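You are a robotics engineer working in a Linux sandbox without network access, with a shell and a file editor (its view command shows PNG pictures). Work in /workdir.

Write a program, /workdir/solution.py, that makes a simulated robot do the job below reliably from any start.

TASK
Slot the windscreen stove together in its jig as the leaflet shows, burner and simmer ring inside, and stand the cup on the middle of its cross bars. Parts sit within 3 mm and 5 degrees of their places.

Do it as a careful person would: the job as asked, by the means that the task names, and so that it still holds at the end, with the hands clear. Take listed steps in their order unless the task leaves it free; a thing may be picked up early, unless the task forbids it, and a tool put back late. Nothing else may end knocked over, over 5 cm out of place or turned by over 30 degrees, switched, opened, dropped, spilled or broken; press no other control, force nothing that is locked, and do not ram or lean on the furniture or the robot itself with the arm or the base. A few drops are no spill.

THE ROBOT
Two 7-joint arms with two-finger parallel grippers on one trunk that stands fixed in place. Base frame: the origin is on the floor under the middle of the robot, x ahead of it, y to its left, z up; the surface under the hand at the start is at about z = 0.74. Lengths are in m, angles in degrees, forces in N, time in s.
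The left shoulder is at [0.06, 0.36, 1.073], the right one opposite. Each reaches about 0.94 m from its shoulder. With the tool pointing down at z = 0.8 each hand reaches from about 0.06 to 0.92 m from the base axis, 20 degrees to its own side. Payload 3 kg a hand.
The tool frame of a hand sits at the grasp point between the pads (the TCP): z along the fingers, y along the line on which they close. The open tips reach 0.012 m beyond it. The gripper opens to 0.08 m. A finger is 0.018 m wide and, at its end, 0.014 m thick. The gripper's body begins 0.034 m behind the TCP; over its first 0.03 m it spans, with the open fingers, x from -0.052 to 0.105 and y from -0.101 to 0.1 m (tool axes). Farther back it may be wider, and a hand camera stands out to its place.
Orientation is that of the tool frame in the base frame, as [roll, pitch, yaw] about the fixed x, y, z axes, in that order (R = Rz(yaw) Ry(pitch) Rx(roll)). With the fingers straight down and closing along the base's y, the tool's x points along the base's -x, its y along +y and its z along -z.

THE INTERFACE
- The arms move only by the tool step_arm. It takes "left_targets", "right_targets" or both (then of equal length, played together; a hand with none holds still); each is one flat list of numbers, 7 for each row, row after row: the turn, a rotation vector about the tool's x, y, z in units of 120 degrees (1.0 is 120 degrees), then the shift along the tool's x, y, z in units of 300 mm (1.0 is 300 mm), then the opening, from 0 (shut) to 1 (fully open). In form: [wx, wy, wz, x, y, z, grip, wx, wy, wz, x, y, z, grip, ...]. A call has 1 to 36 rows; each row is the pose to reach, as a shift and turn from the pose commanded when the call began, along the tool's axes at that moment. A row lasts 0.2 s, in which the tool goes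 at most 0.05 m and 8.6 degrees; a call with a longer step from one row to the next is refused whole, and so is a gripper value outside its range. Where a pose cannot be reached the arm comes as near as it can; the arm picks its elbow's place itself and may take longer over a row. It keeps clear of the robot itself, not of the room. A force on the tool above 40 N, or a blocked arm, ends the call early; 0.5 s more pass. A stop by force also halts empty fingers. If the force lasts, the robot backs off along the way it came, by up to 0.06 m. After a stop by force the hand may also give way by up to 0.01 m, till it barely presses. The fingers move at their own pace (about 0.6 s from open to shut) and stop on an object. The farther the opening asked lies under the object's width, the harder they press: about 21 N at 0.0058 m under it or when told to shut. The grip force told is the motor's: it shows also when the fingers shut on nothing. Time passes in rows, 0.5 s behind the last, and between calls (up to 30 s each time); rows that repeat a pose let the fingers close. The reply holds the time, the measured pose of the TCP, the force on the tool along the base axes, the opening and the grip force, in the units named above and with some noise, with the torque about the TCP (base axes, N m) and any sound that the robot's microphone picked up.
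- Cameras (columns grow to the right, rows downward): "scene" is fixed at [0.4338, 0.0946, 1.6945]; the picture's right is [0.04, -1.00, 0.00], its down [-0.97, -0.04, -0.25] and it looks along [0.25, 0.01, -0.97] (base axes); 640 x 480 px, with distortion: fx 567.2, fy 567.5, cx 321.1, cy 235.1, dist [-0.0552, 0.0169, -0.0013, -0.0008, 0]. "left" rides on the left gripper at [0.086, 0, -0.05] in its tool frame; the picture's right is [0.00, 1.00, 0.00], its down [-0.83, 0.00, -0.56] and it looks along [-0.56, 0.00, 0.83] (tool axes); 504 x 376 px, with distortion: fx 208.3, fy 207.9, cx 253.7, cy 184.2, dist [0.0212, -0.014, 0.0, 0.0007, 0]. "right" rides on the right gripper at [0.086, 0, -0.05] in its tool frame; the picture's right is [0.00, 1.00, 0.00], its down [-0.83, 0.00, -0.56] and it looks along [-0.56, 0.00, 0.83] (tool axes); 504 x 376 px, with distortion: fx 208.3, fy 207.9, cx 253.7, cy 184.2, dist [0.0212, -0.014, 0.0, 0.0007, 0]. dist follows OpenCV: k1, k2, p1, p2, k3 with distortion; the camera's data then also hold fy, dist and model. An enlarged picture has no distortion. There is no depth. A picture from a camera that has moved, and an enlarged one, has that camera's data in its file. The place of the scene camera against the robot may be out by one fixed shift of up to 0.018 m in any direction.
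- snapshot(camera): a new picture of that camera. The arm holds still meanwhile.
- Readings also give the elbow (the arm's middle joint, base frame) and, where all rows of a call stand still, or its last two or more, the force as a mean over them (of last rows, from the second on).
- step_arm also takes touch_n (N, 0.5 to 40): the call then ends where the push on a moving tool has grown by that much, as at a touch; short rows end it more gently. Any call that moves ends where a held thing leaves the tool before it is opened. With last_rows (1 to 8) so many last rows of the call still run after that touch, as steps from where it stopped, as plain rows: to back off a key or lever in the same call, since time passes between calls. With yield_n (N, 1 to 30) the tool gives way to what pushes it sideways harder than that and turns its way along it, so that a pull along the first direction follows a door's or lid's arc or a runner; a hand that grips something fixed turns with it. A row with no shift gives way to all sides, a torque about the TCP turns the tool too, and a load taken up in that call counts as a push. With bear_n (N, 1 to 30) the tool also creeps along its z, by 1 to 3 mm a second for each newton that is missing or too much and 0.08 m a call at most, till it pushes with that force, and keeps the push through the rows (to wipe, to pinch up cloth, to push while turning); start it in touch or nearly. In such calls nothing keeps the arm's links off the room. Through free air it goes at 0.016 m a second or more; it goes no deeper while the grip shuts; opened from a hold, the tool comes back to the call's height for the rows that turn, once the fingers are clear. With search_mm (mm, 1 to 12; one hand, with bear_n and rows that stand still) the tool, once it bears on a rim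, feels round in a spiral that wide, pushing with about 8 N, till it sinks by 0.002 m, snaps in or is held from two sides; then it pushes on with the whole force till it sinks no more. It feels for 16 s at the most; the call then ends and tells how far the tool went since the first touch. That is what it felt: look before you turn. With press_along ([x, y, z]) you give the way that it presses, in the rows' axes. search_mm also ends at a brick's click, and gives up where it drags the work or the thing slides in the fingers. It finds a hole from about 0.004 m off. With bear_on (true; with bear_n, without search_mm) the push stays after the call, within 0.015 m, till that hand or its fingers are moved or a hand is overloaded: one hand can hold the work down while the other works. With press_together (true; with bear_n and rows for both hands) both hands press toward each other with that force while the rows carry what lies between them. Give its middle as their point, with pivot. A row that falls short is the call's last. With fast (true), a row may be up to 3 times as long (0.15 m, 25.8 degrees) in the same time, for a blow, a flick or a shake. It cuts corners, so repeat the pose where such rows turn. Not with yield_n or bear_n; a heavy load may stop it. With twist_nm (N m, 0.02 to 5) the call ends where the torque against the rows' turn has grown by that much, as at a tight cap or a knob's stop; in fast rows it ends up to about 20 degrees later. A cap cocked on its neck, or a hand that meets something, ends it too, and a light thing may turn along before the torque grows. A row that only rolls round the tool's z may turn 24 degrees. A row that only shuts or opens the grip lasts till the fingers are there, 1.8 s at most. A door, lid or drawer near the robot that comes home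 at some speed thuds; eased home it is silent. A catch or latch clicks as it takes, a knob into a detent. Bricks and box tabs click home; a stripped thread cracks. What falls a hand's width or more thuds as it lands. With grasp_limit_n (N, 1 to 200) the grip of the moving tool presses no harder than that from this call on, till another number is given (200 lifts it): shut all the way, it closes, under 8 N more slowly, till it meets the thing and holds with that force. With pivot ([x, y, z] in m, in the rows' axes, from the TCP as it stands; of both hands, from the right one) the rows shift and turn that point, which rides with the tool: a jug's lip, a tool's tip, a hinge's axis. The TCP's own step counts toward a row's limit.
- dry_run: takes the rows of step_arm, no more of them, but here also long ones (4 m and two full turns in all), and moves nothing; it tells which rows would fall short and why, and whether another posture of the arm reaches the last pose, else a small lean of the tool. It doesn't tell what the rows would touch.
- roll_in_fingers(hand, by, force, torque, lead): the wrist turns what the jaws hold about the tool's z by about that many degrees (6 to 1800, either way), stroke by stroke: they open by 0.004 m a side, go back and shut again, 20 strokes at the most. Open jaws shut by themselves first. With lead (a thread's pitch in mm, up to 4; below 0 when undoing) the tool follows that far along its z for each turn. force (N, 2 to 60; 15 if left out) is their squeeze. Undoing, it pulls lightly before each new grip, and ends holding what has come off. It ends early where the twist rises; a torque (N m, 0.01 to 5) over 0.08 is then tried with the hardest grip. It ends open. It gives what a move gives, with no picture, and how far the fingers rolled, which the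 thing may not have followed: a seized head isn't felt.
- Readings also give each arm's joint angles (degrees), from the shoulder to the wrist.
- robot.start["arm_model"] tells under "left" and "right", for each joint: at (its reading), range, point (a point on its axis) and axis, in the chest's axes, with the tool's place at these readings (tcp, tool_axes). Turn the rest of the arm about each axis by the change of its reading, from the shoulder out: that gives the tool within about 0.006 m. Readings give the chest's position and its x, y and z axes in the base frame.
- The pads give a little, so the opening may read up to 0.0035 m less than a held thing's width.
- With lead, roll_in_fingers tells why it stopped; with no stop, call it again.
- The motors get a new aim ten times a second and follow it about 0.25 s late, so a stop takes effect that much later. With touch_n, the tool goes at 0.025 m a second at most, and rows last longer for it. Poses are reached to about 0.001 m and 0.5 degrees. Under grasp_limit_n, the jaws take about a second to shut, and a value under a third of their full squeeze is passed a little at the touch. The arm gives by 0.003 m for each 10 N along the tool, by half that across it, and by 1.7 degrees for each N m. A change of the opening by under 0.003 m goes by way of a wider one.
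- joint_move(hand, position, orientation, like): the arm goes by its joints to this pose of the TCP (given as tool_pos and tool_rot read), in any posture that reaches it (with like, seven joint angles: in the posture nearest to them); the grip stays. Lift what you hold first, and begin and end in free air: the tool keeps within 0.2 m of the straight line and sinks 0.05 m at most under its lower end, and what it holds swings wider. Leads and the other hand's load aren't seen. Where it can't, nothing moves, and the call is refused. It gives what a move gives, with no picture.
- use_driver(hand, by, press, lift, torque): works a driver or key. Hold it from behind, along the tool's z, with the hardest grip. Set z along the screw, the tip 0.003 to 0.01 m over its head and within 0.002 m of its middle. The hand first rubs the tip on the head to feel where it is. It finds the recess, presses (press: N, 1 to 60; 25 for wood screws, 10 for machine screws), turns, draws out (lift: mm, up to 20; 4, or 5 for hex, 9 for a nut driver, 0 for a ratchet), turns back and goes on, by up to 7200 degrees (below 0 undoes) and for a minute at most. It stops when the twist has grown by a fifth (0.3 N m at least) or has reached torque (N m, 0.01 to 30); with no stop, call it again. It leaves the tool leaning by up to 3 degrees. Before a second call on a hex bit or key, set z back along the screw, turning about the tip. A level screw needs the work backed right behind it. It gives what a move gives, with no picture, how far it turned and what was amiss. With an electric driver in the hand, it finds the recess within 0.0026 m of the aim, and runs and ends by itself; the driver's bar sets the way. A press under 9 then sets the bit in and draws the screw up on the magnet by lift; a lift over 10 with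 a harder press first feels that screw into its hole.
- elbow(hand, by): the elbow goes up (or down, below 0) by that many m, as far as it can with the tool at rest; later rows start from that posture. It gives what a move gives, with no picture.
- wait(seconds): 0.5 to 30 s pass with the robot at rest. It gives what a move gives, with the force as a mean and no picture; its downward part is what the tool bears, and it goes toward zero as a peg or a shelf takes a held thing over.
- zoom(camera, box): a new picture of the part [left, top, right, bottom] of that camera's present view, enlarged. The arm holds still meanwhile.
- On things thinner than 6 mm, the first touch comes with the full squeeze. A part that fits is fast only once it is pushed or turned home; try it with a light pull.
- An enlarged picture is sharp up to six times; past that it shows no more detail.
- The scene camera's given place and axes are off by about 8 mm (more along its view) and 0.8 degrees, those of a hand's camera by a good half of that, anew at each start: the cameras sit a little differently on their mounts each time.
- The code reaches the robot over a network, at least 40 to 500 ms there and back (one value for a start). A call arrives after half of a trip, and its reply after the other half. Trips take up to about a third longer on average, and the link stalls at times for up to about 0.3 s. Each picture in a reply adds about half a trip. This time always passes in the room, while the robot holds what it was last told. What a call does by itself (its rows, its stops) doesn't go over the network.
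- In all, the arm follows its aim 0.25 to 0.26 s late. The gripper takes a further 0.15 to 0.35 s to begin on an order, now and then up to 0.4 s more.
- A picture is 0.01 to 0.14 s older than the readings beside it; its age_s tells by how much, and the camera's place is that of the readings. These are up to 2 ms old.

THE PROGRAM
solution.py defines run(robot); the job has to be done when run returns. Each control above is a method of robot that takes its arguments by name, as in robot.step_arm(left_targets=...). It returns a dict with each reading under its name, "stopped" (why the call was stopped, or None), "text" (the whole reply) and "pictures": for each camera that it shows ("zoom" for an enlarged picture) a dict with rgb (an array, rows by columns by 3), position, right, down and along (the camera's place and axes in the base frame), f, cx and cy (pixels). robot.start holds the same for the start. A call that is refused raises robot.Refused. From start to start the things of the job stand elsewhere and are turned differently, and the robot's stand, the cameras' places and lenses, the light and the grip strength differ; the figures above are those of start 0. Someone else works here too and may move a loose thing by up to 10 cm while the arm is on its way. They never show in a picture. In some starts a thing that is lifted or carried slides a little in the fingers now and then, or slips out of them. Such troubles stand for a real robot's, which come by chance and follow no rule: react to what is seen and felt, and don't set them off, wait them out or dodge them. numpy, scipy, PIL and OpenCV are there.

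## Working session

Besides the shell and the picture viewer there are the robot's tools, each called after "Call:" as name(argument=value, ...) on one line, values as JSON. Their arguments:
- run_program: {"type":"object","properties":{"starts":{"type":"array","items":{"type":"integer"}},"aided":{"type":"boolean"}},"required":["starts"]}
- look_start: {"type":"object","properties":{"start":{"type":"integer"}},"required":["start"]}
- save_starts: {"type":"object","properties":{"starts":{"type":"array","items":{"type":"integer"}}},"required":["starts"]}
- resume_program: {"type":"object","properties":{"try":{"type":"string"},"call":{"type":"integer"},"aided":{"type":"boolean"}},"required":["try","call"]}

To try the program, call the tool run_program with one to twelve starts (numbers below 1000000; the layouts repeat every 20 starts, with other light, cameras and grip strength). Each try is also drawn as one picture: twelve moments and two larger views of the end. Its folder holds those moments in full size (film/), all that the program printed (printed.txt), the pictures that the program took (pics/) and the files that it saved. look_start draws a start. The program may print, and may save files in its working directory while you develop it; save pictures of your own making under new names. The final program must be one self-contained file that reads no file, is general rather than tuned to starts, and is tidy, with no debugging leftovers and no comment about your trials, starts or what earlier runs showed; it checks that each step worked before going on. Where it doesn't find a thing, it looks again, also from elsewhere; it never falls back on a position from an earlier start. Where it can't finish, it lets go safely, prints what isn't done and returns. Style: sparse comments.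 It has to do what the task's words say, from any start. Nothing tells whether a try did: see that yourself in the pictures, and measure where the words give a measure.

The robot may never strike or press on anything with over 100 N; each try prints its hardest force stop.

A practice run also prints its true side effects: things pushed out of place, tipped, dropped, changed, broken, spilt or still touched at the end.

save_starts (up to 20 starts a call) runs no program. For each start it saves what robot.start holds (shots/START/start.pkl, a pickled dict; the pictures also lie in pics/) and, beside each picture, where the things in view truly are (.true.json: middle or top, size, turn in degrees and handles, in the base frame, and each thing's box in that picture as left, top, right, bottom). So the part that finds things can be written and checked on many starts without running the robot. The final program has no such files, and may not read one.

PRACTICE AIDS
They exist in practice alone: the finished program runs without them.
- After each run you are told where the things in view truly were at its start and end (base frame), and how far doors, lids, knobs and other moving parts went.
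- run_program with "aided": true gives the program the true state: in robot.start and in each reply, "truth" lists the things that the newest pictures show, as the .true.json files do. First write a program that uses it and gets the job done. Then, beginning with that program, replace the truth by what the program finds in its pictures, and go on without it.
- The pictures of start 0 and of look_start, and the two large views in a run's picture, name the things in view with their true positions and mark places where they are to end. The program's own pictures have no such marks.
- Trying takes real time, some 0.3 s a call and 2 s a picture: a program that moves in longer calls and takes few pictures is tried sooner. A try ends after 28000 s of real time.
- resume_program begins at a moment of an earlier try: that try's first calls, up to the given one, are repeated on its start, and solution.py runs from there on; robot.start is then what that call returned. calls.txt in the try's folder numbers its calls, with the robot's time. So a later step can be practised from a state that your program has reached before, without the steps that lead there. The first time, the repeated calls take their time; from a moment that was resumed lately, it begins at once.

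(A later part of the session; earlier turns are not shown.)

Call:
run_program(starts=[40,41,42,43,44,45,46,47], aided=true)

```text
start 40: the program ran to its end; ended at 944 s after 521 calls; force stops 0; side effects: none; picture: runs/038_start40/film.png
truly, at the start (base frame, m): blue jet burner middle [0.785, 0.365, 0.762], turned 92.0 degrees; brass simmer ring middle [0.408, 0.247, 0.746], turned 87.0 degrees; silver side wall middle [0.755, 0.211, 0.784], turned 0.0 degrees; silver side wall middle [0.755, 0.261, 0.784], turned 0.0 degrees; black end wall middle [0.755, 0.309, 0.784], turned 0.0 degrees; black end wall middle [0.755, -0.031, 0.784], turned 0.0 degrees; brass cross bar middle [0.755, -0.08, 0.764], turned 0.0 degrees; red cross bar middle [0.755, -0.13, 0.764], turned 0.0 degrees; orange banded cup middle [0.524, 0.012, 0.777], turned -103.0 degrees; red lead middle [0.634, 0.51, 0.743]; red plug middle [0.752, 0.48, 0.746], turned -90.0 degrees; stove floor plate middle [0.695, 0.09, 0.76], turned -90.0 degrees; slot stove project board middle [0.695, 0.09, 0.752], turned -90.0 degrees; red plug middle [0.752, 0.54, 0.746], turned -90.0 degrees; grey lead middle [0.634, 0.65, 0.742]; grey plug middle [0.751, 0.62, 0.745], turned -90.0 degrees
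truly, at the end (base frame, m): blue jet burner middle [0.694, 0.09, 0.77], turned -31.0 degrees; brass simmer ring middle [0.695, 0.089, 0.781], turned 100.0 degrees; silver side wall middle [0.697, 0.044, 0.787], turned 0.0 degrees; silver side wall middle [0.696, 0.136, 0.787], turned 0.0 degrees; black end wall middle [0.629, -0.107, 0.753], turned -156.0 degrees; black end wall middle [0.754, -0.03, 0.784], turned 0.0 degrees; brass cross bar middle [0.754, -0.08, 0.764], turned 0.0 degrees; red cross bar middle [0.754, -0.13, 0.764], turned 0.0 degrees; orange banded cup middle [0.523, 0.012, 0.777], turned -102.0 degrees; red lead middle [0.634, 0.51, 0.743]
Traceback (most recent call last):
  File "solution.py", line 1906, in run
    try: _run(robot)
         ~~~~^^^^^^^
  File "solution.py", line 1733, in run
    job.work()
    ~~~~~~~~^^
  File "solution.py", line 1719, in work
    self.recover(failed, tries[failed])
    ~~~~~~~~~~~~^^^^^^^^^^^^^^^^^^^^^^^
  File "solution.py", line 1872, in _recover2
    if time.time() - _S['t0'] > 1500: raise RuntimeError('time cap')
                                      ^^^^^^^^^^^^^^^^^^^^^^^^^^^^^^
RuntimeError: time cap

start 41: the program ran to its end; ended at 543 s after 328 calls; force stops 0; side effects: none; picture: runs/038_start41/film.png
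truly, at the start (base frame, m): blue jet burner middle [0.582, 0.108, 0.761], turned 180.0 degrees; brass simmer ring middle [0.768, 0.362, 0.754], turned -55.0 degrees; silver side wall middle [0.805, 0.211, 0.784], turned 0.0 degrees; silver side wall middle [0.805, 0.261, 0.784], turned 0.0 degrees; black end wall middle [0.805, 0.309, 0.784], turned 0.0 degrees; black end wall middle [0.805, -0.031, 0.784], turned 0.0 degrees; brass cross bar middle [0.805, -0.08, 0.764], turned 0.0 degrees; red cross bar middle [0.805, -0.13, 0.764], turned 0.0 degrees; orange banded cup middle [0.77, -0.194, 0.777], turned -31.0 degrees; red lead middle [0.684, 0.51, 0.743]; red plug middle [0.802, 0.48, 0.746], turned -90.0 degrees; red plug middle [0.802, 0.54, 0.746], turned -90.0 degrees; grey lead middle [0.684, 0.65, 0.742]; stove floor plate middle [0.745, 0.09, 0.76], turned -90.0 degrees; slot stove project board middle [0.745, 0.09, 0.752], turned -90.0 degrees; grey plug middle [0.801, 0.62, 0.745], turned -90.0 degrees
truly, at the end (base frame, m): blue jet burner middle [0.744, 0.091, 0.77], turned 131.0 degrees; brass simmer ring middle [0.743, 0.09, 0.781], turned -33.0 degrees; silver side wall middle [0.744, 0.045, 0.787], turned 0.0 degrees; silver side wall middle [0.744, 0.137, 0.787], turned 0.0 degrees; black end wall middle [0.79, 0.091, 0.787], turned -90.0 degrees; black end wall middle [0.699, 0.09, 0.787], turned 90.0 degrees; brass cross bar middle [0.744, 0.091, 0.819], turned 90.0 degrees; red cross bar middle [0.744, 0.091, 0.819], turned 0.0 degrees; orange banded cup middle [0.744, 0.091, 0.862], turned 1.0 degrees

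start 42: the program ran to its end; ended at 1102 s after 602 calls; force stops 0; side effects: none; picture: runs/038_start42/film.png
truly, at the start (base frame, m): blue jet burner middle [0.851, -0.028, 0.762], turned -84.0 degrees; brass simmer ring middle [0.546, 0.065, 0.755], turned -1.0 degrees; silver side wall middle [0.755, 0.161, 0.784], turned 0.0 degrees; silver side wall middle [0.755, 0.211, 0.784], turned 0.0 degrees; black end wall middle [0.755, 0.259, 0.784], turned 0.0 degrees; black end wall middle [0.755, -0.081, 0.784], turned 0.0 degrees; brass cross bar middle [0.755, -0.13, 0.764], turned 0.0 degrees; red cross bar middle [0.755, -0.18, 0.764], turned 0.0 degrees; orange banded cup middle [0.744, -0.243, 0.778], turned 24.0 degrees; red lead middle [0.634, 0.46, 0.743]; red plug middle [0.752, 0.43, 0.746], turned -90.0 degrees; stove floor plate middle [0.695, 0.04, 0.76], turned -90.0 degrees; slot stove project board middle [0.695, 0.04, 0.752], turned -90.0 degrees; red plug middle [0.752, 0.49, 0.746], turned -90.0 degrees; grey lead middle [0.634, 0.6, 0.742]; grey plug middle [0.751, 0.57, 0.745], turned -90.0 degrees
truly, at the end (base frame, m): blue jet burner middle [0.693, 0.039, 0.77], turned -129.0 degrees; brass simmer ring middle [0.693, 0.039, 0.781], turned -67.0 degrees; silver side wall middle [0.697, -0.007, 0.787], turned 0.0 degrees; silver side wall middle [0.697, 0.085, 0.787], turned 0.0 degrees; black end wall middle [0.749, 0.039, 0.788], turned -98.0 degrees; black end wall middle [0.652, 0.04, 0.787], turned 90.0 degrees; brass cross bar middle [0.698, 0.038, 0.819], turned 90.0 degrees; red cross bar middle [0.614, -0.165, 0.764], turned 19.0 degrees; orange banded cup middle [0.6, 0.25, 0.783], turned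 24.0 degrees; red lead middle [0.634, 0.46, 0.743]; grey lead middle [0.634, 0.6, 0.742]
Traceback (most recent call last):
  File "solution.py", line 1906, in run
    try: _run(robot)
         ~~~~^^^^^^^
  File "solution.py", line 1733, in run
    job.work()
    ~~~~~~~~^^
  File "solution.py", line 1719, in work
    self.recover(failed, tries[failed])
    ~~~~~~~~~~~~^^^^^^^^^^^^^^^^^^^^^^^
  File "solution.py", line 1872, in _recover2
    if time.time() - _S['t0'] > 1500: raise RuntimeError('time cap')
                                      ^^^^^^^^^^^^^^^^^^^^^^^^^^^^^^
RuntimeError: time cap

start 43: the program ran to its end; ended at 1080 s after 612 calls; force stops 0; side effects: none; picture: runs/038_start43/film.png
truly, at the start (base frame, m): blue jet burner middle [0.519, -0.129, 0.755], turned 169.0 degrees; brass simmer ring middle [0.65, 0.274, 0.746], turned -19.0 degrees; silver side wall middle [0.755, 0.061, 0.784], turned 0.0 degrees; silver side wall middle [0.755, 0.111, 0.784], turned 0.0 degrees; black end wall middle [0.755, 0.159, 0.784], turned 0.0 degrees; black end wall middle [0.755, -0.181, 0.784], turned 0.0 degrees; brass cross bar middle [0.755, -0.23, 0.764], turned 0.0 degrees; red cross bar middle [0.755, -0.28, 0.764], turned 0.0 degrees; orange banded cup middle [0.54, -0.006, 0.779], turned -39.0 degrees; red lead middle [0.634, 0.36, 0.743]; stove floor plate middle [0.695, -0.06, 0.76], turned -90.0 degrees; slot stove project board middle [0.695, -0.06, 0.752], turned -90.0 degrees; red plug middle [0.752, 0.33, 0.746], turned -90.0 degrees
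truly, at the end (base frame, m): blue jet burner middle [0.696, -0.059, 0.77], turned -151.0 degrees; brass simmer ring middle [0.697, -0.059, 0.781], turned -37.0 degrees; silver side wall middle [0.695, -0.105, 0.787], turned 0.0 degrees; silver side wall middle [0.695, -0.013, 0.787], turned 0.0 degrees; black end wall middle [0.649, -0.059, 0.787], turned -90.0 degrees; black end wall middle [0.741, -0.059, 0.787], turned 90.0 degrees; brass cross bar middle [0.695, -0.059, 0.819], turned 90.0 degrees; red cross bar middle [0.695, -0.059, 0.819], turned 0.0 degrees; orange banded cup middle [0.696, -0.059, 0.862], turned -57.0 degrees; grey lead middle [0.634, 0.5, 0.742]; red lead middle [0.634, 0.36, 0.743]

start 44: the program ran to its end; ended at 827 s after 535 calls; force stops 0; side effects: none; picture: runs/038_start44/film.png
truly, at the start (base frame, m): blue jet burner middle [0.829, -0.151, 0.767], turned 100.0 degrees; brass simmer ring middle [0.668, 0.235, 0.746], turned 106.0 degrees; silver side wall middle [0.755, 0.011, 0.784], turned 0.0 degrees; silver side wall middle [0.755, 0.061, 0.784], turned 0.0 degrees; black end wall middle [0.755, 0.109, 0.784], turned 0.0 degrees; black end wall middle [0.755, -0.231, 0.784], turned 0.0 degrees; brass cross bar middle [0.755, -0.28, 0.764], turned 0.0 degrees; red cross bar middle [0.755, -0.33, 0.764], turned 0.0 degrees; orange banded cup middle [0.739, -0.429, 0.771], turned 128.0 degrees; stove floor plate middle [0.695, -0.11, 0.76], turned -90.0 degrees; slot stove project board middle [0.695, -0.11, 0.752], turned -90.0 degrees; red lead middle [0.634, 0.31, 0.743]; red plug middle [0.752, 0.28, 0.746], turned -90.0 degrees; red plug middle [0.752, 0.34, 0.746], turned -90.0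 degrees; grey lead middle [0.634, 0.45, 0.742]
truly, at the end (base frame, m): blue jet burner middle [0.697, -0.11, 0.77], turned 140.0 degrees; brass simmer ring middle [0.698, -0.11, 0.781], turned 138.0 degrees; silver side wall middle [0.697, -0.156, 0.787], turned 0.0 degrees; silver side wall middle [0.697, -0.064, 0.787], turned 0.0 degrees; black end wall middle [0.651, -0.109, 0.787], turned 90.0 degrees; black end wall middle [0.742, -0.11, 0.787], turned 90.0 degrees; brass cross bar middle [0.697, -0.11, 0.819], turned 90.0 degrees; red cross bar middle [0.697, -0.11, 0.819], turned 0.0 degrees; orange banded cup middle [0.696, -0.11, 0.862], turned 139.0 degrees; grey lead middle [0.634, 0.45, 0.742]; red lead middle [0.634, 0.31, 0.743]

start 45: the program ran to its end; ended at 1090 s after 510 calls; force stops 0; side effects: none; picture: runs/038_start45/film.png
truly, at the start (base frame, m): blue jet burner middle [0.632, 0.12, 0.767], turned 86.0 degrees; brass simmer ring middle [0.601, 0.215, 0.757], turned 116.0 degrees; silver side wall middle [0.805, 0.161, 0.784], turned 0.0 degrees; silver side wall middle [0.805, 0.211, 0.784], turned 0.0 degrees; black end wall middle [0.805, 0.259, 0.784], turned 0.0 degrees; black end wall middle [0.805, -0.081, 0.784], turned 0.0 degrees; brass cross bar middle [0.805, -0.13, 0.764], turned 0.0 degrees; red cross bar middle [0.805, -0.18, 0.764], turned 0.0 degrees; orange banded cup middle [0.782, -0.273, 0.771], turned -83.0 degrees; red lead middle [0.684, 0.46, 0.743]; red plug middle [0.802, 0.43, 0.746], turned -90.0 degrees; red plug middle [0.802, 0.49, 0.746], turned -90.0 degrees; grey lead middle [0.684, 0.6, 0.742]; stove floor plate middle [0.745, 0.04, 0.76], turned -90.0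 degrees
truly, at the end (base frame, m): blue jet burner middle [0.737, 0.04, 0.772], turned 66.0 degrees; brass simmer ring middle [0.738, 0.04, 0.783], turned 31.0 degrees; silver side wall middle [0.737, -0.004, 0.789], turned 0.0 degrees; silver side wall middle [0.624, -0.124, 0.753], turned -38.0 degrees; black end wall middle [0.648, 0.213, 0.753], turned -10.0 degrees; black end wall middle [0.805, -0.081, 0.784], turned 0.0 degrees; brass cross bar middle [0.805, -0.13, 0.764], turned 0.0 degrees; red cross bar middle [0.805, -0.18, 0.764], turned 0.0 degrees; orange banded cup middle [0.782, -0.273, 0.771], turned -83.0 degrees
Traceback (most recent call last):
  File "solution.py", line 1906, in run
    try: _run(robot)
         ~~~~^^^^^^^
  File "solution.py", line 1733, in run
    job.work()
    ~~~~~~~~^^
  File "solution.py", line 1719, in work
    self.recover(failed, tries[failed])
    ~~~~~~~~~~~~^^^^^^^^^^^^^^^^^^^^^^^
  File "solution.py", line 1872, in _recover2
    if time.time() - _S['t0'] > 1500: raise RuntimeError('time cap')
                                      ^^^^^^^^^^^^^^^^^^^^^^^^^^^^^^
RuntimeError: time cap

start 46: the program ran to its end; ended at 1353 s after 590 calls; force stops 0; side effects: none; picture: runs/038_start46/film.png
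truly, at the start (base frame, m): blue jet burner middle [0.472, -0.147, 0.755], turned -173.0 degrees; brass simmer ring middle [0.765, -0.045, 0.758], turned 129.0 degrees; silver side wall middle [0.705, 0.061, 0.784], turned 0.0 degrees; silver side wall middle [0.705, 0.111, 0.784], turned 0.0 degrees; black end wall middle [0.705, 0.159, 0.784], turned 0.0 degrees; black end wall middle [0.705, -0.181, 0.784], turned 0.0 degrees; brass cross bar middle [0.705, -0.23, 0.764], turned 0.0 degrees; red cross bar middle [0.705, -0.28, 0.764], turned 0.0 degrees; orange banded cup middle [0.491, -0.037, 0.78], turned -134.0 degrees; stove floor plate middle [0.645, -0.06, 0.76], turned -90.0 degrees; slot stove project board middle [0.645, -0.06, 0.752], turned -90.0 degrees; red lead middle [0.584, 0.36, 0.743]; red plug middle [0.702, 0.33, 0.746], turned -90.0 degrees; red plug middle [0.702, 0.39, 0.746], turned -90.0 degrees; grey lead middle [0.584, 0.5, 0.742]
truly, at the end (base frame, m): blue jet burner middle [0.645, -0.06, 0.77], turned -139.0 degrees; brass simmer ring middle [0.644, -0.06, 0.781], turned 154.0 degrees; silver side wall middle [0.646, -0.105, 0.787], turned 0.0 degrees; silver side wall middle [0.646, -0.013, 0.787], turned 0.0 degrees; black end wall middle [0.526, 0.089, 0.753], turned -24.0 degrees; black end wall middle [0.705, -0.181, 0.784], turned 0.0 degrees; brass cross bar middle [0.705, -0.23, 0.764], turned 0.0 degrees; red cross bar middle [0.705, -0.28, 0.764], turned 0.0 degrees; orange banded cup middle [0.49, -0.037, 0.779], turned -134.0 degrees; grey lead middle [0.584, 0.5, 0.742]; red lead middle [0.584, 0.36, 0.743]
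Traceback (most recent call last):
  File "solution.py", line 1906, in run
    try: _run(robot)
         ~~~~^^^^^^^
  File "solution.py", line 1733, in run
    job.work()
    ~~~~~~~~^^
  File "solution.py", line 1719, in work
    self.recover(failed, tries[failed])
    ~~~~~~~~~~~~^^^^^^^^^^^^^^^^^^^^^^^
  File "solution.py", line 1872, in _recover2
    if time.time() - _S['t0'] > 1500: raise RuntimeError('time cap')
                                      ^^^^^^^^^^^^^^^^^^^^^^^^^^^^^^
RuntimeError: time cap

start 47: the program ran to its end; ended at 884 s after 483 calls; force stops 0; side effects: none; picture: runs/038_start47/film.png
truly, at the start (base frame, m): blue jet burner middle [0.728, 0.352, 0.755], turned 66.0 degrees; brass simmer ring middle [0.451, -0.012, 0.746], turned -54.0 degrees; silver side wall middle [0.705, 0.161, 0.784], turned 0.0 degrees; silver side wall middle [0.705, 0.211, 0.784], turned 0.0 degrees; black end wall middle [0.705, 0.259, 0.784], turned 0.0 degrees; black end wall middle [0.705, -0.081, 0.784], turned 0.0 degrees; brass cross bar middle [0.705, -0.13, 0.764], turned 0.0 degrees; red cross bar middle [0.705, -0.18, 0.764], turned 0.0 degrees; orange banded cup middle [0.472, 0.143, 0.776], turned 58.0 degrees; red lead middle [0.584, 0.46, 0.743]; red plug middle [0.702, 0.43, 0.746], turned -90.0 degrees; red plug middle [0.702, 0.49, 0.746], turned -90.0 degrees; grey lead middle [0.584, 0.6, 0.742]; stove floor plate middle [0.645, 0.04, 0.76], turned -90.0 degrees; slot stove project board middle [0.645, 0.04, 0.752], turned -90.0 degrees; grey plug middle [0.701, 0.57, 0.745], turned -90.0 degrees
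truly, at the end (base frame, m): blue jet burner middle [0.646, 0.04, 0.77], turned -36.0 degrees; brass simmer ring middle [0.646, 0.04, 0.781], turned -7.0 degrees; silver side wall middle [0.645, -0.006, 0.787], turned 0.0 degrees; silver side wall middle [0.645, 0.086, 0.787], turned 0.0 degrees; black end wall middle [0.692, 0.04, 0.787], turned 90.0 degrees; black end wall middle [0.6, 0.04, 0.787], turned 90.0 degrees; brass cross bar middle [0.646, 0.04, 0.819], turned 90.0 degrees; red cross bar middle [0.646, 0.04, 0.819], turned 0.0 degrees; orange banded cup middle [0.645, 0.04, 0.862], turned 71.0 degrees; red lead middle [0.584, 0.46, 0.743]; grey lead middle [0.584, 0.6, 0.742]
```

```bash
cd /workdir; for d in runs/038_*; do echo $d; grep -h "FORCED\|FAKED\|TROUBLE\|END\|entry [sbr].*[wb]a\|follow_board\|lower ->" $d/log.txt | sed -n '/FORCED/,$p' | cut -c1-150; done
```

```text
runs/038_start40
[128]  FORCED SLIDE [ 0.   10.66  0.    0.    0.   -0.91]
[144]  lower -> gap 9.71 off [-0.9 4.9 9.7 0.4 0.0 0.4]
[149]  lower -> gap 32.12 off [-0.1 10.8 32.1 -0.1 0.1 0.9]
[155]  lower -> gap 32.36 off [-0.3 11.2 32.4 -0.1 0.1 1.4]
[162]  lower -> gap 32.39 off [0.5 9.5 32.4 -0.1 0.1 0.9]
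[169]  lower -> gap 32.24 off [0.3 10.6 32.2 0.0 0.1 1.2]
[176]  lower -> gap 32.30 off [-0.5 12.1 32.3 -0.0 0.1 0.7]
[177]  TROUBLE the first end wall does not go in [0.0018, 0.0802]
[181]  FORCED SLIDE [ 0.   10.66  0.    0.    0.   -0.91]
[190]  lower -> gap 10.33 off [0.7 4.5 10.3 0.4 0.0 0.5]
[195]  lower -> gap 32.15 off [0.4 10.4 32.2 -0.0 0.1 0.9]
[200]  lower -> gap 32.13 off [-0.6 11.8 32.1 0.0 -0.0 0.9]
[208]  lower -> gap 32.04 off [1.2 9.2 32.0 -0.0 0.1 0.9]
[214]  lower -> gap 32.32 off [1.2 10.4 32.3 -0.1 0.1 1.3]
[219]  lower -> gap 31.95 off [-0.3 11.9 31.9 0.4 0.2 0.8]
[220]  TROUBLE the first end wall does not go in [0.0018, 0.0802]
[238]  fit64 follow_board 0.79 m226 0.73/855 0.87/668 d [-0.3 0.5 -0.1 0.0 -0.0 -0.2] mid [-0.3 0.5 -0.1 0.0 -0.0 -0.2]
[238]  follow_board -> [694.9 90.2 752.4 -0.0 0.0 0.1]
[275]  lower -> gap 0.01 off [0.2 0.2 0.0 0.1 0.1 -0.1]
[280]  entry second side wall [0.0 0.0 0.0 0.0 0.0 0.0]
[298]  lower -> gap 0.09 off [-1.4 0.3 0.1 0.1 -0.0 0.1]
[304]  FORCED SLIDE [ 0.   10.66  0.    0.    0.   -0.91]
[351]  lower -> gap 12.95 off [0.6 6.5 13.0 0.1 0.1 0.8]
[358]  lower -> gap 8.15 off [-0.6 4.8 8.1 0.4 0.1 0.1]
[365]  lower -> gap 9.71 off [0.8 5.0 9.7 -0.1 0.1 0.1]
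[370]  lower -> gap 31.27 off [0.7 10.8 31.3 0.1 0.0 0.9]
[376]  lower -> gap 63.30 off [1.7 10.6 63.3 0.0 0.2 1.0]
[381]  lower -> gap 31.61 off [0.6 13.0 31.6 0.0 0.0 1.0]
[382]  TROUBLE the first end wall does not go in [0.08, 0.0017]
[386]  FORCED SLIDE [ 0.   10.66  0.    0.    0.   -0.91]
[394]  lower -> gap 32.26 off [-0.6 11.2 32.3 -0.0 0.1 0.7]
[399]  lower -> gap 31.06 off [0.5 11.3 31.1 0.2 0.2 1.0]
[405]  lower -> gap 31.08 off [0.3 10.8 31.1 -0.2 0.4 1.0]
[410]  lower -> gap 30.76 off [-0.1 10.8 30.8 0.1 0.3 0.6]
[416]  lower -> gap 29.98 off [1.7 11.3 30.0 0.1 0.4 1.0]
[421]  lower -> gap 29.64 off [0.6 13.5 29.6 0.1 -0.2 1.0]
[422]  TROUBLE the first end wall does not go in [0.08, 0.0017]
[440]  fit102 follow_board 0.85 m289 0.80/840 0.90/721 d [-2.1 0.1 1.1 0.1 0.1 0.0] mid [-2.1 0.1 1.1 0.1 0.1 0.0]
[440]  follow_board -> [694.9 90.2 752.4 -0.0 0.0 0.1]
[456]  entry second side wall [0.0 0.0 0.0 0.0 0.0 0.0]
[477]  lower -> gap 0.26 off [-0.0 -0.0 0.3 -0.1 -0.0 -0.3]
[482]  FORCED SLIDE [ 0.   10.66  0.    0.    0.   -0.91]
[504]   TROUBLE the first end wall is not seen in the fingers [0.0242, 0.0629]
[521] END real 1556 sim 943.6 setbacks 5 ['first end wall', 'second end wall', 'brass cross bar', 'red cross bar', 'cup']
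runs/038_start41
[126]  FORCED SLIDE [0.   6.19 0.   0.   0.   0.86]
[142]  lower -> gap -0.30 off [-0.4 1.6 -0.3 0.2 0.1 -0.3]
[160]  entry second end wall [-0.2 6.5 0.0 0.0 0.0 2.7]
[178]  fit70 follow_board 0.87 m369 0.84/1055 0.91/763 d [0.0 -0.8 -1.2 -0.0 -0.0 0.1] mid [0.0 -0.8 -1.2 -0.0 -0.0 0.1]
[178]  follow_board -> [744.8 90.4 752.3 0.0 0.0 0.1]
[182]  lower -> gap -0.77 off [0.3 -0.3 -0.8 -0.1 0.0 0.1]
[197]  entry brass cross bar [0.5 0.5 0.0 0.0 0.0 0.2]
[219]   fit78 follow_board 0.81 m123 0.82/504 0.81/144 d [0.7 -0.2 -0.8 -0.1 -0.0 0.0] mid [0.7 -0.2 -0.8 -0.1 -0.0 0.0]
[219]   follow_board -> [744.8 90.4 752.3 0.0 0.0 0.1]
[223]   lower -> gap 0.94 off [1.0 0.3 0.9 0.2 -0.2 0.2]
[244]  fit82 follow_board 0.85 m302 0.81/1006 0.90/603 d [-0.0 -0.7 -0.8 0.0 0.0 -0.0] mid [-0.0 -0.7 -0.8 0.0 0.0 -0.0]
[244]  follow_board -> [744.8 90.4 752.3 0.0 0.0 0.1]
[248]  lower -> gap 0.50 off [0.4 -0.1 0.5 0.0 -0.2 -0.0]
[262]  entry red cross bar [-0.0 0.4 0.0 0.0 0.0 -0.5]
[274]  FAKED PUSH [1.0 9.6 0.0 0.0 0.0 1.8] from [744.8 90.4 752.3 0.0 0.0 0.1]
[280]  fit89 follow_board 0.78 m210 0.72/941 0.84/557 d [-1.8 -9.8 -1.0 0.0 0.1 -1.7] mid [-1.8 -9.8 -1.0 0.0 0.1 -1.7]
[280]  follow_board -> [744.3 90.2 751.2 0.0 0.1 0.1]
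[285]  lower -> gap 1.38 off [0.5 0.8 1.4 0.2 -0.3 0.3]
[311]  fit94 follow_board 0.82 m326 0.93/808 0.72/1055 d [-0.2 0.4 0.2 -0.0 -0.1 0.0] mid [-0.2 0.4 0.2 -0.0 -0.1 0.0]
[311]  follow_board -> [744.3 90.2 751.2 0.0 0.1 0.1]
[315]  lower -> gap 1.84 off [0.7 0.1 1.8 0.0 -0.1 0.3]
[328] END real 680 sim 543.3 setbacks 0 []
runs/038_start42
[131]  FORCED SLIDE [ 0.   10.62  0.    0.    0.    3.76]
[151]  lower -> gap 7.74 off [0.6 5.5 7.7 0.4 -0.1 -1.0]
[160]  lower -> gap 31.85 off [0.4 13.7 31.9 0.2 -0.1 -3.4]
[167]  lower -> gap 31.61 off [0.7 11.6 31.6 -0.1 0.2 -3.3]
[172]  lower -> gap 31.45 off [-0.4 11.9 31.5 0.1 0.1 -3.5]
[177]  lower -> gap 31.21 off [-0.4 11.9 31.2 0.1 -0.1 -3.5]
[182]  lower -> gap 31.34 off [-0.4 13.4 31.3 0.0 0.4 -3.3]
[183]  TROUBLE the first end wall does not go in [0.0017, 0.0798]
[187]  FORCED SLIDE [ 0.   10.62  0.    0.    0.    3.76]
[196]  lower -> gap 31.43 off [0.1 13.5 31.4 -0.1 -0.1 -3.3]
[202]  lower -> gap 31.19 off [0.9 11.0 31.2 0.1 -0.0 -3.8]
[207]  lower -> gap 29.95 off [0.4 12.3 30.0 0.1 0.0 -3.5]
[213]  lower -> gap 30.80 off [-0.2 10.9 30.8 0.1 -0.2 -3.4]
[218]  lower -> gap 62.54 off [1.8 11.9 62.5 -0.1 -0.2 -3.5]
[224]  lower -> gap 31.07 off [-0.4 13.2 31.1 -0.1 0.1 -3.5]
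[225]  TROUBLE the first end wall does not go in [0.0017, 0.0798]
[243]  fit64 follow_board 0.83 m255 0.80/864 0.88/541 d [-0.7 0.1 0.4 -0.0 0.0 -0.0] mid [-0.7 0.1 0.4 -0.0 0.0 -0.0]
[243]  follow_board -> [694.8 40.1 751.8 -0.0 0.0 0.1]
[261]  entry second side wall [0.0 0.0 0.0 0.0 0.0 0.0]
[279]  lower -> gap 0.02 off [0.5 -0.2 0.0 0.1 0.0 -0.0]
[284]  FORCED SLIDE [ 0.   10.62  0.    0.    0.    3.76]
[323]  lower -> gap 8.27 off [0.0 -4.0 8.3 -0.1 -0.1 -0.8]
[329]  lower -> gap 31.58 off [-0.6 -14.0 31.6 0.0 0.2 -2.7]
[335]  lower -> gap 31.52 off [-0.1 -14.0 31.5 -0.2 0.4 -2.7]
[342]  lower -> gap 31.76 off [-0.8 -13.6 31.8 -0.1 -0.2 -2.6]
[349]  lower -> gap 31.75 off [-2.1 -14.6 31.8 -0.2 -0.1 -2.6]
[355]  lower -> gap 31.21 off [-1.0 -15.0 31.2 -0.5 0.1 -2.6]
[356]  TROUBLE the first end wall does not go in [0.0802, 0.0014]
[360]  FORCED SLIDE [ 0.   10.62  0.    0.    0.    3.76]
[370]  lower -> gap 30.91 off [-0.4 -11.8 30.9 0.3 -0.1 -2.2]
[376]  lower -> gap 30.65 off [-0.1 -13.2 30.7 -0.4 0.1 -2.5]
[383]  lower -> gap 30.12 off [0.4 -12.9 30.1 0.2 0.6 -2.9]
[390]  lower -> gap 27.90 off [0.5 -12.2 27.9 -0.2 0.4 -2.6]
[395]  lower -> gap 1.64 off [-0.6 -2.2 1.6 -0.4 -0.0 0.2]
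[411]  entry second end wall [-0.8 16.0 0.0 0.0 0.0 13.2]
[430]  fit102 follow_board 0.90 m372 0.89/864 0.90/774 d [-1.0 0.1 -1.3 0.0 -0.1 -0.1] mid [-1.0 0.1 -1.3 0.0 -0.1 -0.1]
[430]  follow_board -> [694.8 40.1 751.8 -0.0 0.0 0.1]
[435]  lower -> gap 29.18 off [0.0 15.2 29.2 -0.1 -0.7 13.5]
[440]  lower -> gap 0.90 off [1.1 0.5 0.9 0.1 0.1 0.2]
[456]  entry brass cross bar [-0.2 0.4 0.0 0.0 0.0 -0.5]
[475]  fit114 follow_board 0.89 m317 0.92/918 0.84/551 d [-1.5 0.1 -1.0 -0.0 -0.1 -0.1] mid [-1.5 0.1 -1.0 -0.0 -0.1 -0.1]
[475]  follow_board -> [694.8 40.1 751.8 -0.0 0.0 0.1]
[482]  lower -> gap -0.29 off [-0.0 -0.9 -0.3 -0.0 0.2 -0.2]
[499]  entry red cross bar [3.3 -0.0 0.0 0.0 0.0 0.0]
[522]   fit128 follow_board 0.79 m104 0.74/458 0.90/133 d [-1.4 0.1 -0.6 -0.0 -0.0 -0.2] mid [-1.4 0.1 -0.6 -0.0 -0.0 -0.2]
[522]   follow_board -> [694.8 40.1 751.8 -0.0 0.0 0.1]
[528]   lower -> gap 0.96 off [0.3 -0.1 1.0 -0.3 -0.0 0.2]
[544]  FAKED PUSH [3.4 3.4 0.0 -0.0 0.0 2.4] from [694.8 40.1 751.8 -0.0 0.0 0.1]
[550]  fit132 follow_board 0.91 m302 0.91/827 0.90/554 d [-5.2 -3.4 -0.6 0.1 0.0 -2.5] mid [-5.2 -3.4 -0.6 0.1 0.0 -2.5]
[550]  follow_board -> [693.2 39.9 751.2 0.1 0.0 0.0]
[558]  lower -> gap 9.31 off [3.5 0.7 9.3 0.0 -0.2 0.3]
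[563]  lower -> gap 5.40 off [4.6 -0.5 5.4 -0.1 -0.3 -0.2]
[568]  lower -> gap 6.45 off [5.3 0.4 6.5 0.2 -0.2 0.1]
[574]  lower -> gap 5.22 off [2.6 0.7 5.2 -0.1 -0.2 -0.0]
[580]  lower -> gap 5.44 off [3.0 0.3 5.4 -0.0 -0.2 0.0]
[585]  lower -> gap 5.10 off [4.5 -1.6 5.1 0.2 -0.3 0.0]
[586]  TROUBLE the red cross bar does not go in [0.0802, 0.0012]
[602] END real 1707 sim 1101.7 setbacks 4 ['red cross bar', 'cup']
runs/038_start43
[120]  FORCED SLIDE [ 0.   -8.3   0.    0.    0.    0.98]
[138]  lower -> gap 6.23 off [0.1 -1.7 6.2 0.2 -0.0 -0.1]
[143]  lower -> gap 31.96 off [0.5 -8.3 32.0 0.2 -0.0 -1.2]
[149]  lower -> gap 31.85 off [-0.7 -8.2 31.8 0.1 -0.1 -1.2]
[154]  lower -> gap 31.64 off [0.8 -10.1 31.6 -0.3 -0.1 -0.7]
[159]  lower -> gap 31.42 off [0.5 -8.0 31.4 0.1 0.1 -1.2]
[164]  lower -> gap 31.57 off [0.6 -7.3 31.6 0.1 -0.0 -0.7]
[165]  TROUBLE the first end wall does not go in [0.0018, 0.0796]
[169]  FORCED SLIDE [ 0.   -8.3   0.    0.    0.    0.98]
[177]  lower -> gap 31.44 off [0.1 -7.7 31.4 0.2 0.0 -0.6]
[183]  lower -> gap 31.40 off [0.4 -8.0 31.4 0.4 -0.1 -1.2]
[190]  lower -> gap 30.91 off [0.9 -8.5 30.9 0.3 -0.3 -1.4]
[196]  lower -> gap 31.40 off [0.2 -9.6 31.4 -0.0 0.1 -0.6]
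[201]  lower -> gap 30.92 off [1.2 -8.4 30.9 0.0 -0.1 -1.0]
[208]  lower -> gap 31.24 off [0.7 -7.1 31.2 -0.2 -0.3 -0.8]
[209]  TROUBLE the first end wall does not go in [0.0018, 0.0796]
[227]  fit62 follow_board 0.87 m299 0.78/624 0.94/814 d [0.1 0.5 0.0 -0.0 0.1 -0.0] mid [0.1 0.5 0.0 -0.0 0.1 -0.0]
[227]  follow_board -> [695.0 -59.7 752.5 0.0 0.0 0.1]
[261]  lower -> gap -0.03 off [-0.8 -0.2 -0.0 0.1 -0.1 -0.2]
[266]  FORCED SLIDE [ 0.   -8.3   0.    0.    0.    0.98]
[302]  lower -> gap 5.95 off [-0.3 3.5 5.9 0.2 0.2 -0.9]
[308]  lower -> gap 31.14 off [-0.6 8.6 31.1 0.0 -0.3 -2.4]
[313]  lower -> gap 31.34 off [-0.3 8.1 31.3 0.0 0.4 -2.3]
[318]  lower -> gap 32.35 off [-0.4 10.8 32.3 0.0 -0.1 -2.4]
[323]  lower -> gap 32.10 off [-1.5 9.1 32.1 -0.2 -0.0 -2.2]
[328]  lower -> gap 31.01 off [-0.3 8.1 31.0 -0.2 0.1 -2.1]
[329]  TROUBLE the first end wall does not go in [0.0795, 0.0014]
[333]  FORCED SLIDE [ 0.   -8.3   0.    0.    0.    0.98]
[341]  lower -> gap 31.46 off [-0.2 9.0 31.5 -0.1 0.1 -2.4]
[346]  lower -> gap 31.17 off [-0.2 9.4 31.2 0.2 0.1 -2.5]
[351]  lower -> gap 31.69 off [-1.0 8.7 31.7 -0.2 0.0 -2.0]
[357]  lower -> gap 30.68 off [-0.4 10.3 30.7 -0.1 0.0 -2.5]
[362]  lower -> gap 31.11 off [-1.4 9.2 31.1 0.2 0.1 -2.0]
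[367]  lower -> gap 31.55 off [-0.6 8.4 31.5 0.1 -0.0 -2.4]
[368]  TROUBLE the first end wall does not go in [0.0795, 0.0013]
[386]  fit90 follow_board 0.85 m278 0.76/618 0.92/821 d [-0.2 0.9 0.3 -0.0 0.1 -0.0] mid [-0.2 0.9 0.3 -0.0 0.1 -0.0]
[386]  follow_board -> [695.0 -59.7 752.5 0.0 0.0 0.1]
[421]  lower -> gap -0.11 off [-0.3 -0.4 -0.1 -0.2 0.0 -0.2]
[426]  FORCED SLIDE [ 0.   -8.3   0.    0.    0.    0.98]
[461]  lower -> gap -0.15 off [0.7 1.6 -0.2 0.2 -0.0 0.4]
[477]  entry second end wall [0.8 -7.0 0.0 0.0 0.0 1.7]
[493]  fit120 follow_board 0.88 m369 0.79/1025 0.97/800 d [1.4 0.1 -1.0 -0.0 0.1 -0.2] mid [1.4 0.1 -1.0 -0.0 0.1 -0.2]
[493]  follow_board -> [695.0 -59.7 752.5 0.0 0.0 0.1]
[497]  lower -> gap -0.55 off [0.2 -0.0 -0.6 -0.1 0.1 -0.1]
[510]  entry brass cross bar [0.6 0.3 0.0 0.0 0.0 0.3]
[528]  fit135 follow_board 0.84 m293 0.81/934 0.88/706 d [1.8 0.1 -1.0 -0.1 0.0 -0.2] mid [1.8 0.1 -1.0 -0.1 0.0 -0.2]
[528]  follow_board -> [695.0 -59.7 752.5 0.0 0.0 0.1]
[532]  lower -> gap 0.17 off [-0.2 -0.0 0.2 -0.3 0.3 -0.0]
[546]  entry red cross bar [-0.8 0.5 0.0 0.0 0.0 -0.1]
[557]  FAKED PUSH [-0.8 -4.9 -0.0 -0.0 0.0 -1.2] from [695.0 -59.7 752.5 0.0 0.0 0.1]
[563]  fit148 follow_board 0.85 m289 0.80/1022 0.90/571 d [1.8 4.9 -0.9 -0.0 0.0 1.0] mid [1.8 4.9 -0.9 -0.0 0.0 1.0]
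[563]  follow_board -> [696.0 -59.7 751.6 0.0 0.0 -0.1]
[568]  lower -> gap 0.36 off [0.3 0.3 0.4 0.0 -0.1 -0.0]
[594]  fit153 follow_board 0.84 m312 0.78/1036 0.90/751 d [0.6 -0.2 -0.2 -0.0 0.0 0.1] mid [0.6 -0.2 -0.2 -0.0 0.0 0.1]
[594]  follow_board -> [696.0 -59.7 751.6 0.0 0.0 -0.1]
[599]  lower -> gap 1.72 off [0.3 -0.3 1.7 -0.1 0.0 0.2]
[612] END real 1722 sim 1080.0 setbacks 4 []
runs/038_start44
[132]  FORCED SLIDE [ 0.   -7.22  0.    0.    0.   -0.91]
[151]  lower -> gap 8.86 off [0.0 -1.9 8.9 -0.1 0.1 0.5]
[156]  lower -> gap 31.41 off [-0.8 -7.6 31.4 -0.2 0.0 1.5]
[163]  lower -> gap 63.34 off [-2.5 -8.1 63.3 -0.1 -0.0 1.6]
[169]  lower -> gap 31.43 off [-0.4 -8.6 31.4 -0.1 0.0 1.4]
[178]  lower -> gap 31.06 off [0.4 -8.0 31.1 0.2 0.1 2.0]
[184]  lower -> gap 31.69 off [0.7 -8.2 31.7 0.1 -0.2 1.6]
[185]  TROUBLE the first end wall does not go in [0.0018, 0.0801]
[189]  FORCED SLIDE [ 0.   -7.22  0.    0.    0.   -0.91]
[199]  lower -> gap 31.54 off [-0.7 -7.8 31.5 -0.1 -0.2 1.8]
[205]  lower -> gap 31.55 off [-0.1 -9.0 31.6 0.3 0.0 1.3]
[214]  lower -> gap 30.49 off [-0.3 -8.4 30.5 0.0 0.2 1.9]
[220]  lower -> gap 31.34 off [-2.1 -9.2 31.3 0.1 -0.2 1.5]
[225]  lower -> gap 30.93 off [-0.2 -8.1 30.9 0.2 0.4 1.8]
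[231]  lower -> gap 3.72 off [0.3 -1.7 3.7 -0.3 -0.1 0.3]
[232]  TROUBLE the first end wall does not go in [0.0018, 0.0801]
[250]  fit60 follow_board 0.83 m294 0.76/739 0.87/929 d [-0.5 -0.8 -0.1 -0.1 -0.0 0.1] mid [-0.5 -0.8 -0.1 -0.1 -0.0 0.1]
[250]  follow_board -> [695.2 -110.1 752.4 0.0 0.0 -0.1]
[287]  lower -> gap -0.14 off [-0.2 -0.1 -0.1 -0.1 0.0 -0.1]
[292]  entry second side wall [0.0 0.0 0.0 0.0 0.0 0.0]
[312]  lower -> gap -0.18 off [0.1 0.3 -0.2 -0.2 -0.1 -0.0]
[317]  FORCED SLIDE [ 0.   -7.22  0.    0.    0.   -0.91]
[362]  fit82 follow_board 0.86 m390 0.86/951 0.85/998 d [-0.3 0.6 -0.5 -0.1 0.0 0.0] mid [-0.3 0.6 -0.5 -0.1 0.0 0.0]
[362]  follow_board -> [695.2 -110.1 752.4 0.0 0.0 -0.1]
[370]  lower -> gap 29.31 off [0.2 6.2 29.3 -0.1 0.1 0.4]
[376]  lower -> gap 0.28 off [-0.6 3.5 0.3 0.3 0.3 -0.1]
[392]  entry second end wall [0.5 -5.8 0.0 0.0 0.0 -0.2]
[409]  fit90 follow_board 0.85 m323 0.84/903 0.85/823 d [1.7 0.6 -0.8 -0.0 -0.1 -0.3] mid [1.7 0.6 -0.8 -0.0 -0.1 -0.3]
[409]  follow_board -> [695.2 -110.1 752.4 0.0 0.0 -0.1]
[414]  lower -> gap -0.63 off [-0.3 -1.4 -0.6 -0.3 0.0 -0.3]
[429]  entry brass cross bar [0.7 -0.2 0.0 0.0 0.0 0.2]
[447]  fit97 follow_board 0.86 m327 0.87/919 0.85/722 d [2.0 0.9 -0.7 -0.0 -0.0 -0.2] mid [2.0 0.9 -0.7 -0.0 -0.0 -0.2]
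[447]  follow_board -> [695.2 -110.1 752.4 0.0 0.0 -0.1]
[454]  lower -> gap -0.59 off [-0.3 -0.0 -0.6 -0.1 0.3 -0.3]
[468]  entry red cross bar [-0.3 1.3 0.0 0.0 0.0 0.2]
[481]  FAKED PUSH [2.5 -2.1 -0.0 0.0 -0.0 1.9] from [695.2 -110.1 752.4 0.0 0.0 -0.1]
[487]  fit110 follow_board 0.87 m312 0.87/920 0.84/631 d [-0.6 2.2 -0.9 0.0 -0.0 -2.2] mid [-0.6 2.2 -0.9 0.0 -0.0 -2.2]
[487]  follow_board -> [697.1 -110.0 751.6 0.0 0.0 -0.4]
[492]  lower -> gap 1.32 off [0.6 -0.3 1.3 0.0 -0.0 -0.2]
[515]  fit115 follow_board 0.85 m339 0.89/926 0.80/823 d [0.1 0.1 0.2 -0.0 0.0 0.0] mid [0.1 0.1 0.2 -0.0 0.0 0.0]
[515]  follow_board -> [697.1 -110.0 751.6 0.0 0.0 -0.4]
[520]  lower -> gap 1.83 off [-1.0 -1.5 1.8 -0.3 -0.1 -0.1]
[535] END real 1335 sim 827.4 setbacks 2 []
runs/038_start45
[119]  FORCED SLIDE [ 0.   -7.92  0.    0.    0.   -0.19]
[135]  lower -> gap 3.14 off [0.1 -2.6 3.1 -0.2 -0.1 -0.3]
[141]  lower -> gap 32.92 off [0.4 -8.2 32.9 0.1 -0.2 -0.2]
[147]  lower -> gap 32.91 off [0.1 -8.1 32.9 -0.2 0.1 -0.5]
[154]  lower -> gap 33.12 off [-0.0 -9.9 33.1 -0.2 0.2 -0.5]
[160]  lower -> gap 33.23 off [1.8 -8.7 33.2 -0.4 -0.2 -0.0]
[167]  lower -> gap 32.96 off [0.3 -6.4 33.0 0.3 0.3 -0.0]
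[168]  TROUBLE the first end wall does not go in [0.002, 0.0799]
[172]  FORCED SLIDE [ 0.   -7.92  0.    0.    0.   -0.19]
[180]  lower -> gap 32.59 off [-0.4 -8.6 32.6 0.3 0.2 -0.4]
[187]  lower -> gap 33.28 off [-0.6 -7.8 33.3 0.2 0.1 -0.4]
[192]  lower -> gap 32.96 off [-0.7 -9.2 33.0 -0.2 -0.0 -0.0]
[198]  lower -> gap 32.80 off [-0.2 -9.1 32.8 0.1 -0.0 -0.4]
[203]  lower -> gap 32.51 off [0.4 -8.3 32.5 0.2 -0.1 -0.1]
[212]  lower -> gap 33.31 off [-0.2 -6.9 33.3 -0.1 0.0 -0.2]
[213]  TROUBLE the first end wall does not go in [0.002, 0.0799]
[232]  fit58 follow_board 0.84 m283 0.80/919 0.89/585 d [-0.8 2.8 0.2 0.0 0.0 0.2] mid [-0.8 2.8 0.2 0.0 0.0 0.2]
[250]  follow_board -> [745.1 40.2 751.8 0.0 -0.0 0.1]
[289]  lower -> gap -0.11 off [-0.4 0.2 -0.1 -0.3 -0.1 -0.2]
[294]  entry second side wall [0.0 0.0 0.0 0.0 0.0 0.0]
[313]  lower -> gap 5.47 off [0.1 -0.2 5.5 -0.4 -0.0 0.0]
[318]  lower -> gap 2.75 off [-0.0 0.3 2.8 0.2 0.2 -0.2]
[323]  lower -> gap 2.74 off [0.8 0.4 2.7 0.0 0.1 0.2]
[328]  lower -> gap 2.23 off [0.8 0.3 2.2 0.1 0.0 0.2]
[333]  lower -> gap 2.80 off [0.1 -0.3 2.8 0.1 0.0 -0.0]
[338]  lower -> gap 2.79 off [0.9 -0.4 2.8 -0.1 -0.0 -0.0]
[339]  TROUBLE the second side wall does not go in [0.0019, 0.0801]
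[343]  entry second side wall [0.0 0.0 0.0 0.0 0.0 0.0]
[351]  lower -> gap 2.70 off [-0.1 0.4 2.7 0.0 0.4 -0.1]
[356]  lower -> gap 2.52 off [1.2 -0.1 2.5 -0.2 0.0 0.3]
[362]  lower -> gap 2.25 off [0.8 0.2 2.2 0.1 0.2 -0.1]
[367]  lower -> gap 2.21 off [0.5 0.5 2.2 0.1 -0.0 0.2]
[372]  lower -> gap 2.56 off [-0.1 -0.4 2.6 0.0 0.1 -0.2]
[377]  lower -> gap 3.21 off [0.2 -0.5 3.2 -0.0 0.0 -0.1]
[378]  TROUBLE the second side wall does not go in [0.0019, 0.0801]
[396]  fit105 follow_board 0.80 m268 0.79/1112 0.81/512 d [-0.2 0.2 0.1 -0.0 0.1 0.1] mid [-0.2 0.2 0.1 -0.0 0.1 0.1]
[396]  follow_board -> [745.1 40.2 751.8 0.0 -0.0 0.1]
[506]  TROUBLE there is no way to take the simmer ring [0.08, 0.0801]
[510] END real 1724 sim 1089.3 setbacks 5 ['simmer ring', 'first side wall', 'second side wall', 'first end wall', 'second end wall', 'brass cross bar
runs/038_start46
[125]  FORCED SLIDE [ 0.   -7.43  0.    0.    0.    0.42]
[143]  lower -> gap 2.92 off [0.9 -2.6 2.9 -0.3 -0.1 -0.0]
[152]  lower -> gap 31.80 off [0.3 -7.4 31.8 0.2 0.2 -0.3]
[158]  lower -> gap 31.85 off [0.5 -7.7 31.8 -0.4 -0.0 -0.3]
[163]  lower -> gap 31.26 off [-0.5 -9.2 31.3 0.1 0.1 -0.3]
[168]  lower -> gap 32.14 off [2.1 -8.7 32.1 -0.1 0.0 -0.4]
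[174]  lower -> gap 31.73 off [-0.6 -5.6 31.7 0.3 0.1 0.1]
[175]  TROUBLE the first end wall does not go in [0.0017, 0.0801]
[179]  FORCED SLIDE [ 0.   -7.43  0.    0.    0.    0.42]
[187]  lower -> gap 31.89 off [0.2 -7.3 31.9 0.2 0.1 -0.4]
[196]  lower -> gap 31.79 off [1.1 -8.5 31.8 0.3 0.1 -0.4]
[202]  lower -> gap 31.79 off [-1.0 -8.2 31.8 -0.0 0.1 -0.4]
[207]  lower -> gap 31.94 off [0.5 -10.1 31.9 -0.1 0.2 -0.4]
[214]  lower -> gap 32.27 off [1.3 -8.2 32.3 -0.1 0.1 -0.3]
[219]  lower -> gap 32.14 off [0.4 -6.7 32.1 0.0 -0.1 -0.3]
[220]  TROUBLE the first end wall does not go in [0.0017, 0.0801]
[238]  fit66 follow_board 0.82 m281 0.74/767 0.89/938 d [-0.4 -0.5 0.0 -0.1 0.1 -0.0] mid [-0.4 -0.5 0.0 -0.1 0.1 -0.0]
[238]  follow_board -> [644.9 -59.7 752.1 0.0 0.0 0.0]
[281]  lower -> gap -0.36 off [-0.2 -0.1 -0.4 0.3 -0.1 0.3]
[286]  entry second side wall [0.0 0.0 0.0 0.0 0.0 0.0]
[301]  TROUBLE the right arm stopped: stopped in row 4 (right hand): the held thing left the tool; the commanded pose is now the measured one [0.0799,
[307]  fit87 follow_board 0.81 m281 0.70/860 0.90/961 d [-0.2 -0.2 0.2 -0.0 0.0 0.1] mid [-0.2 -0.2 0.2 -0.0 0.0 0.1]
[307]  follow_board -> [644.9 -59.7 752.1 0.0 0.0 0.0]
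[330]  entry second side wall [0.0 0.0 0.0 0.0 0.0 0.0]
[379]  TROUBLE there is no way to take the second side wall [0.0798, 0.0799]
[385]  fit130 follow_board 0.82 m287 0.70/833 0.93/924 d [-0.1 0.2 -0.2 -0.0 0.0 0.1] mid [-0.1 0.2 -0.2 -0.0 0.0 0.1]
[385]  follow_board -> [644.9 -59.7 752.1 0.0 0.0 0.0]
[397]  entry second side wall [0.0 0.0 0.0 0.0 0.0 0.0]
[448]  TROUBLE there is no way to take the second side wall [0.0799, 0.0801]
[454]  fit167 follow_board 0.82 m278 0.71/809 0.92/879 d [0.1 -0.0 0.1 -0.0 0.0 0.1] mid [0.1 -0.0 0.1 -0.0 0.0 0.1]
[454]  follow_board -> [644.9 -59.7 752.1 0.0 0.0 0.0]
[466]  entry second side wall [0.0 0.0 0.0 0.0 0.0 0.0]
[517]  TROUBLE there is no way to take the second side wall [0.0802, 0.0801]
[523]  fit212 follow_board 0.83 m287 0.72/808 0.93/886 d [-0.1 0.1 -0.3 0.0 0.0 0.0] mid [-0.1 0.1 -0.3 0.0 0.0 0.0]
[523]  follow_board -> [644.9 -59.7 752.1 0.0 0.0 0.0]
[535]  entry second side wall [0.0 0.0 0.0 0.0 0.0 0.0]
[586]  TROUBLE there is no way to take the second side wall [0.0796, 0.0798]
[590] END real 1686 sim 1352.9 setbacks 7 ['second side wall', 'first end wall', 'second end wall', 'brass cross bar', 'red cross bar', 'cup']
runs/038_start47
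[127]  FORCED SLIDE [ 0.   -6.25  0.    0.    0.   -2.63]
[145]  lower -> gap 3.25 off [-0.1 -1.2 3.2 0.0 0.4 0.6]
[151]  lower -> gap 32.11 off [1.1 -7.0 32.1 -0.1 0.2 2.8]
[157]  lower -> gap 31.34 off [0.0 -7.0 31.3 -0.1 0.3 2.8]
[164]  lower -> gap 30.79 off [0.1 -7.6 30.8 0.1 0.1 3.3]
[173]  lower -> gap 30.12 off [2.3 -6.7 30.1 0.2 -0.0 2.6]
[179]  lower -> gap 31.18 off [0.4 -5.4 31.2 0.2 0.1 3.0]
[180]  TROUBLE the first end wall does not go in [0.0019, 0.0798]
[184]  FORCED SLIDE [ 0.   -6.25  0.    0.    0.   -2.63]
[192]  lower -> gap 32.58 off [-0.6 -6.7 32.6 0.2 -0.0 2.7]
[197]  lower -> gap 31.58 off [0.6 -6.3 31.6 -0.2 -0.0 2.8]
[202]  lower -> gap 31.64 off [0.8 -7.4 31.6 0.4 -0.3 2.8]
[208]  lower -> gap 31.47 off [1.0 -7.6 31.5 0.0 -0.3 3.0]
[214]  lower -> gap 31.47 off [1.0 -6.5 31.5 0.2 0.1 2.7]
[219]  lower -> gap 30.98 off [0.9 -5.2 31.0 -0.1 -0.1 2.9]
[220]  TROUBLE the first end wall does not go in [0.0019, 0.0798]
[238]  fit62 follow_board 0.84 m260 0.78/792 0.92/594 d [-0.1 -0.1 0.2 -0.1 0.1 -0.0] mid [-0.1 -0.1 0.2 -0.1 0.1 -0.0]
[238]  follow_board -> [645.1 40.2 752.6 0.0 0.0 0.0]
[256]  entry second side wall [0.0 0.0 0.0 0.0 0.0 0.0]
[275]  lower -> gap 0.75 off [-0.2 -0.3 0.8 0.0 -0.2 0.1]
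[280]  FORCED SLIDE [ 0.   -6.25  0.    0.    0.   -2.63]
[318]  lower -> gap 1.42 off [-0.4 3.8 1.4 0.5 -0.0 0.5]
[336]  entry second end wall [-0.2 -6.7 0.0 0.0 0.0 -3.1]
[353]  fit101 follow_board 0.90 m399 0.89/928 0.89/888 d [0.1 -0.8 -0.9 -0.0 -0.0 -0.1] mid [0.1 -0.8 -0.9 -0.0 -0.0 -0.1]
[353]  follow_board -> [645.1 40.2 752.6 0.0 0.0 0.0]
[361]  lower -> gap -0.12 off [0.2 -1.3 -0.1 -0.0 0.1 0.0]
[376]  entry brass cross bar [0.1 -5.2 0.0 0.0 0.0 -5.0]
[396]  fit116 follow_board 0.86 m297 0.85/906 0.86/634 d [-0.4 -0.1 -0.7 -0.1 -0.1 -0.0] mid [-0.4 -0.1 -0.7 -0.1 -0.1 -0.0]
[396]  follow_board -> [645.1 40.2 752.6 0.0 0.0 0.0]
[402]  lower -> gap 0.14 off [0.6 -0.6 0.1 0.2 0.2 -0.1]
[419]  entry red cross bar [-0.1 0.4 0.0 0.0 0.0 -0.2]
[431]  FAKED PUSH [-0.3 7.6 0.0 0.0 0.0 -0.7] from [645.1 40.2 752.6 0.0 0.0 0.0]
[437]  fit123 follow_board 0.82 m245 0.85/844 0.76/620 d [0.0 -7.8 -0.7 0.0 0.0 0.7] mid [0.0 -7.8 -0.7 0.0 0.0 0.7]
[437]  follow_board -> [644.7 40.1 751.9 0.0 0.0 -0.0]
[441]  lower -> gap 1.31 off [0.8 -0.2 1.3 -0.3 -0.1 -0.1]
[466]  fit128 follow_board 0.91 m399 0.90/824 0.92/939 d [0.1 0.8 -0.4 -0.0 -0.0 0.1] mid [0.1 0.8 -0.4 -0.0 -0.0 0.1]
[466]  follow_board -> [644.7 40.1 751.9 0.0 0.0 -0.0]
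[470]  lower -> gap 1.42 off [-0.3 -0.1 1.4 0.0 -0.0 0.1]
[483] END real 1360 sim 884.2 setbacks 2 []
```

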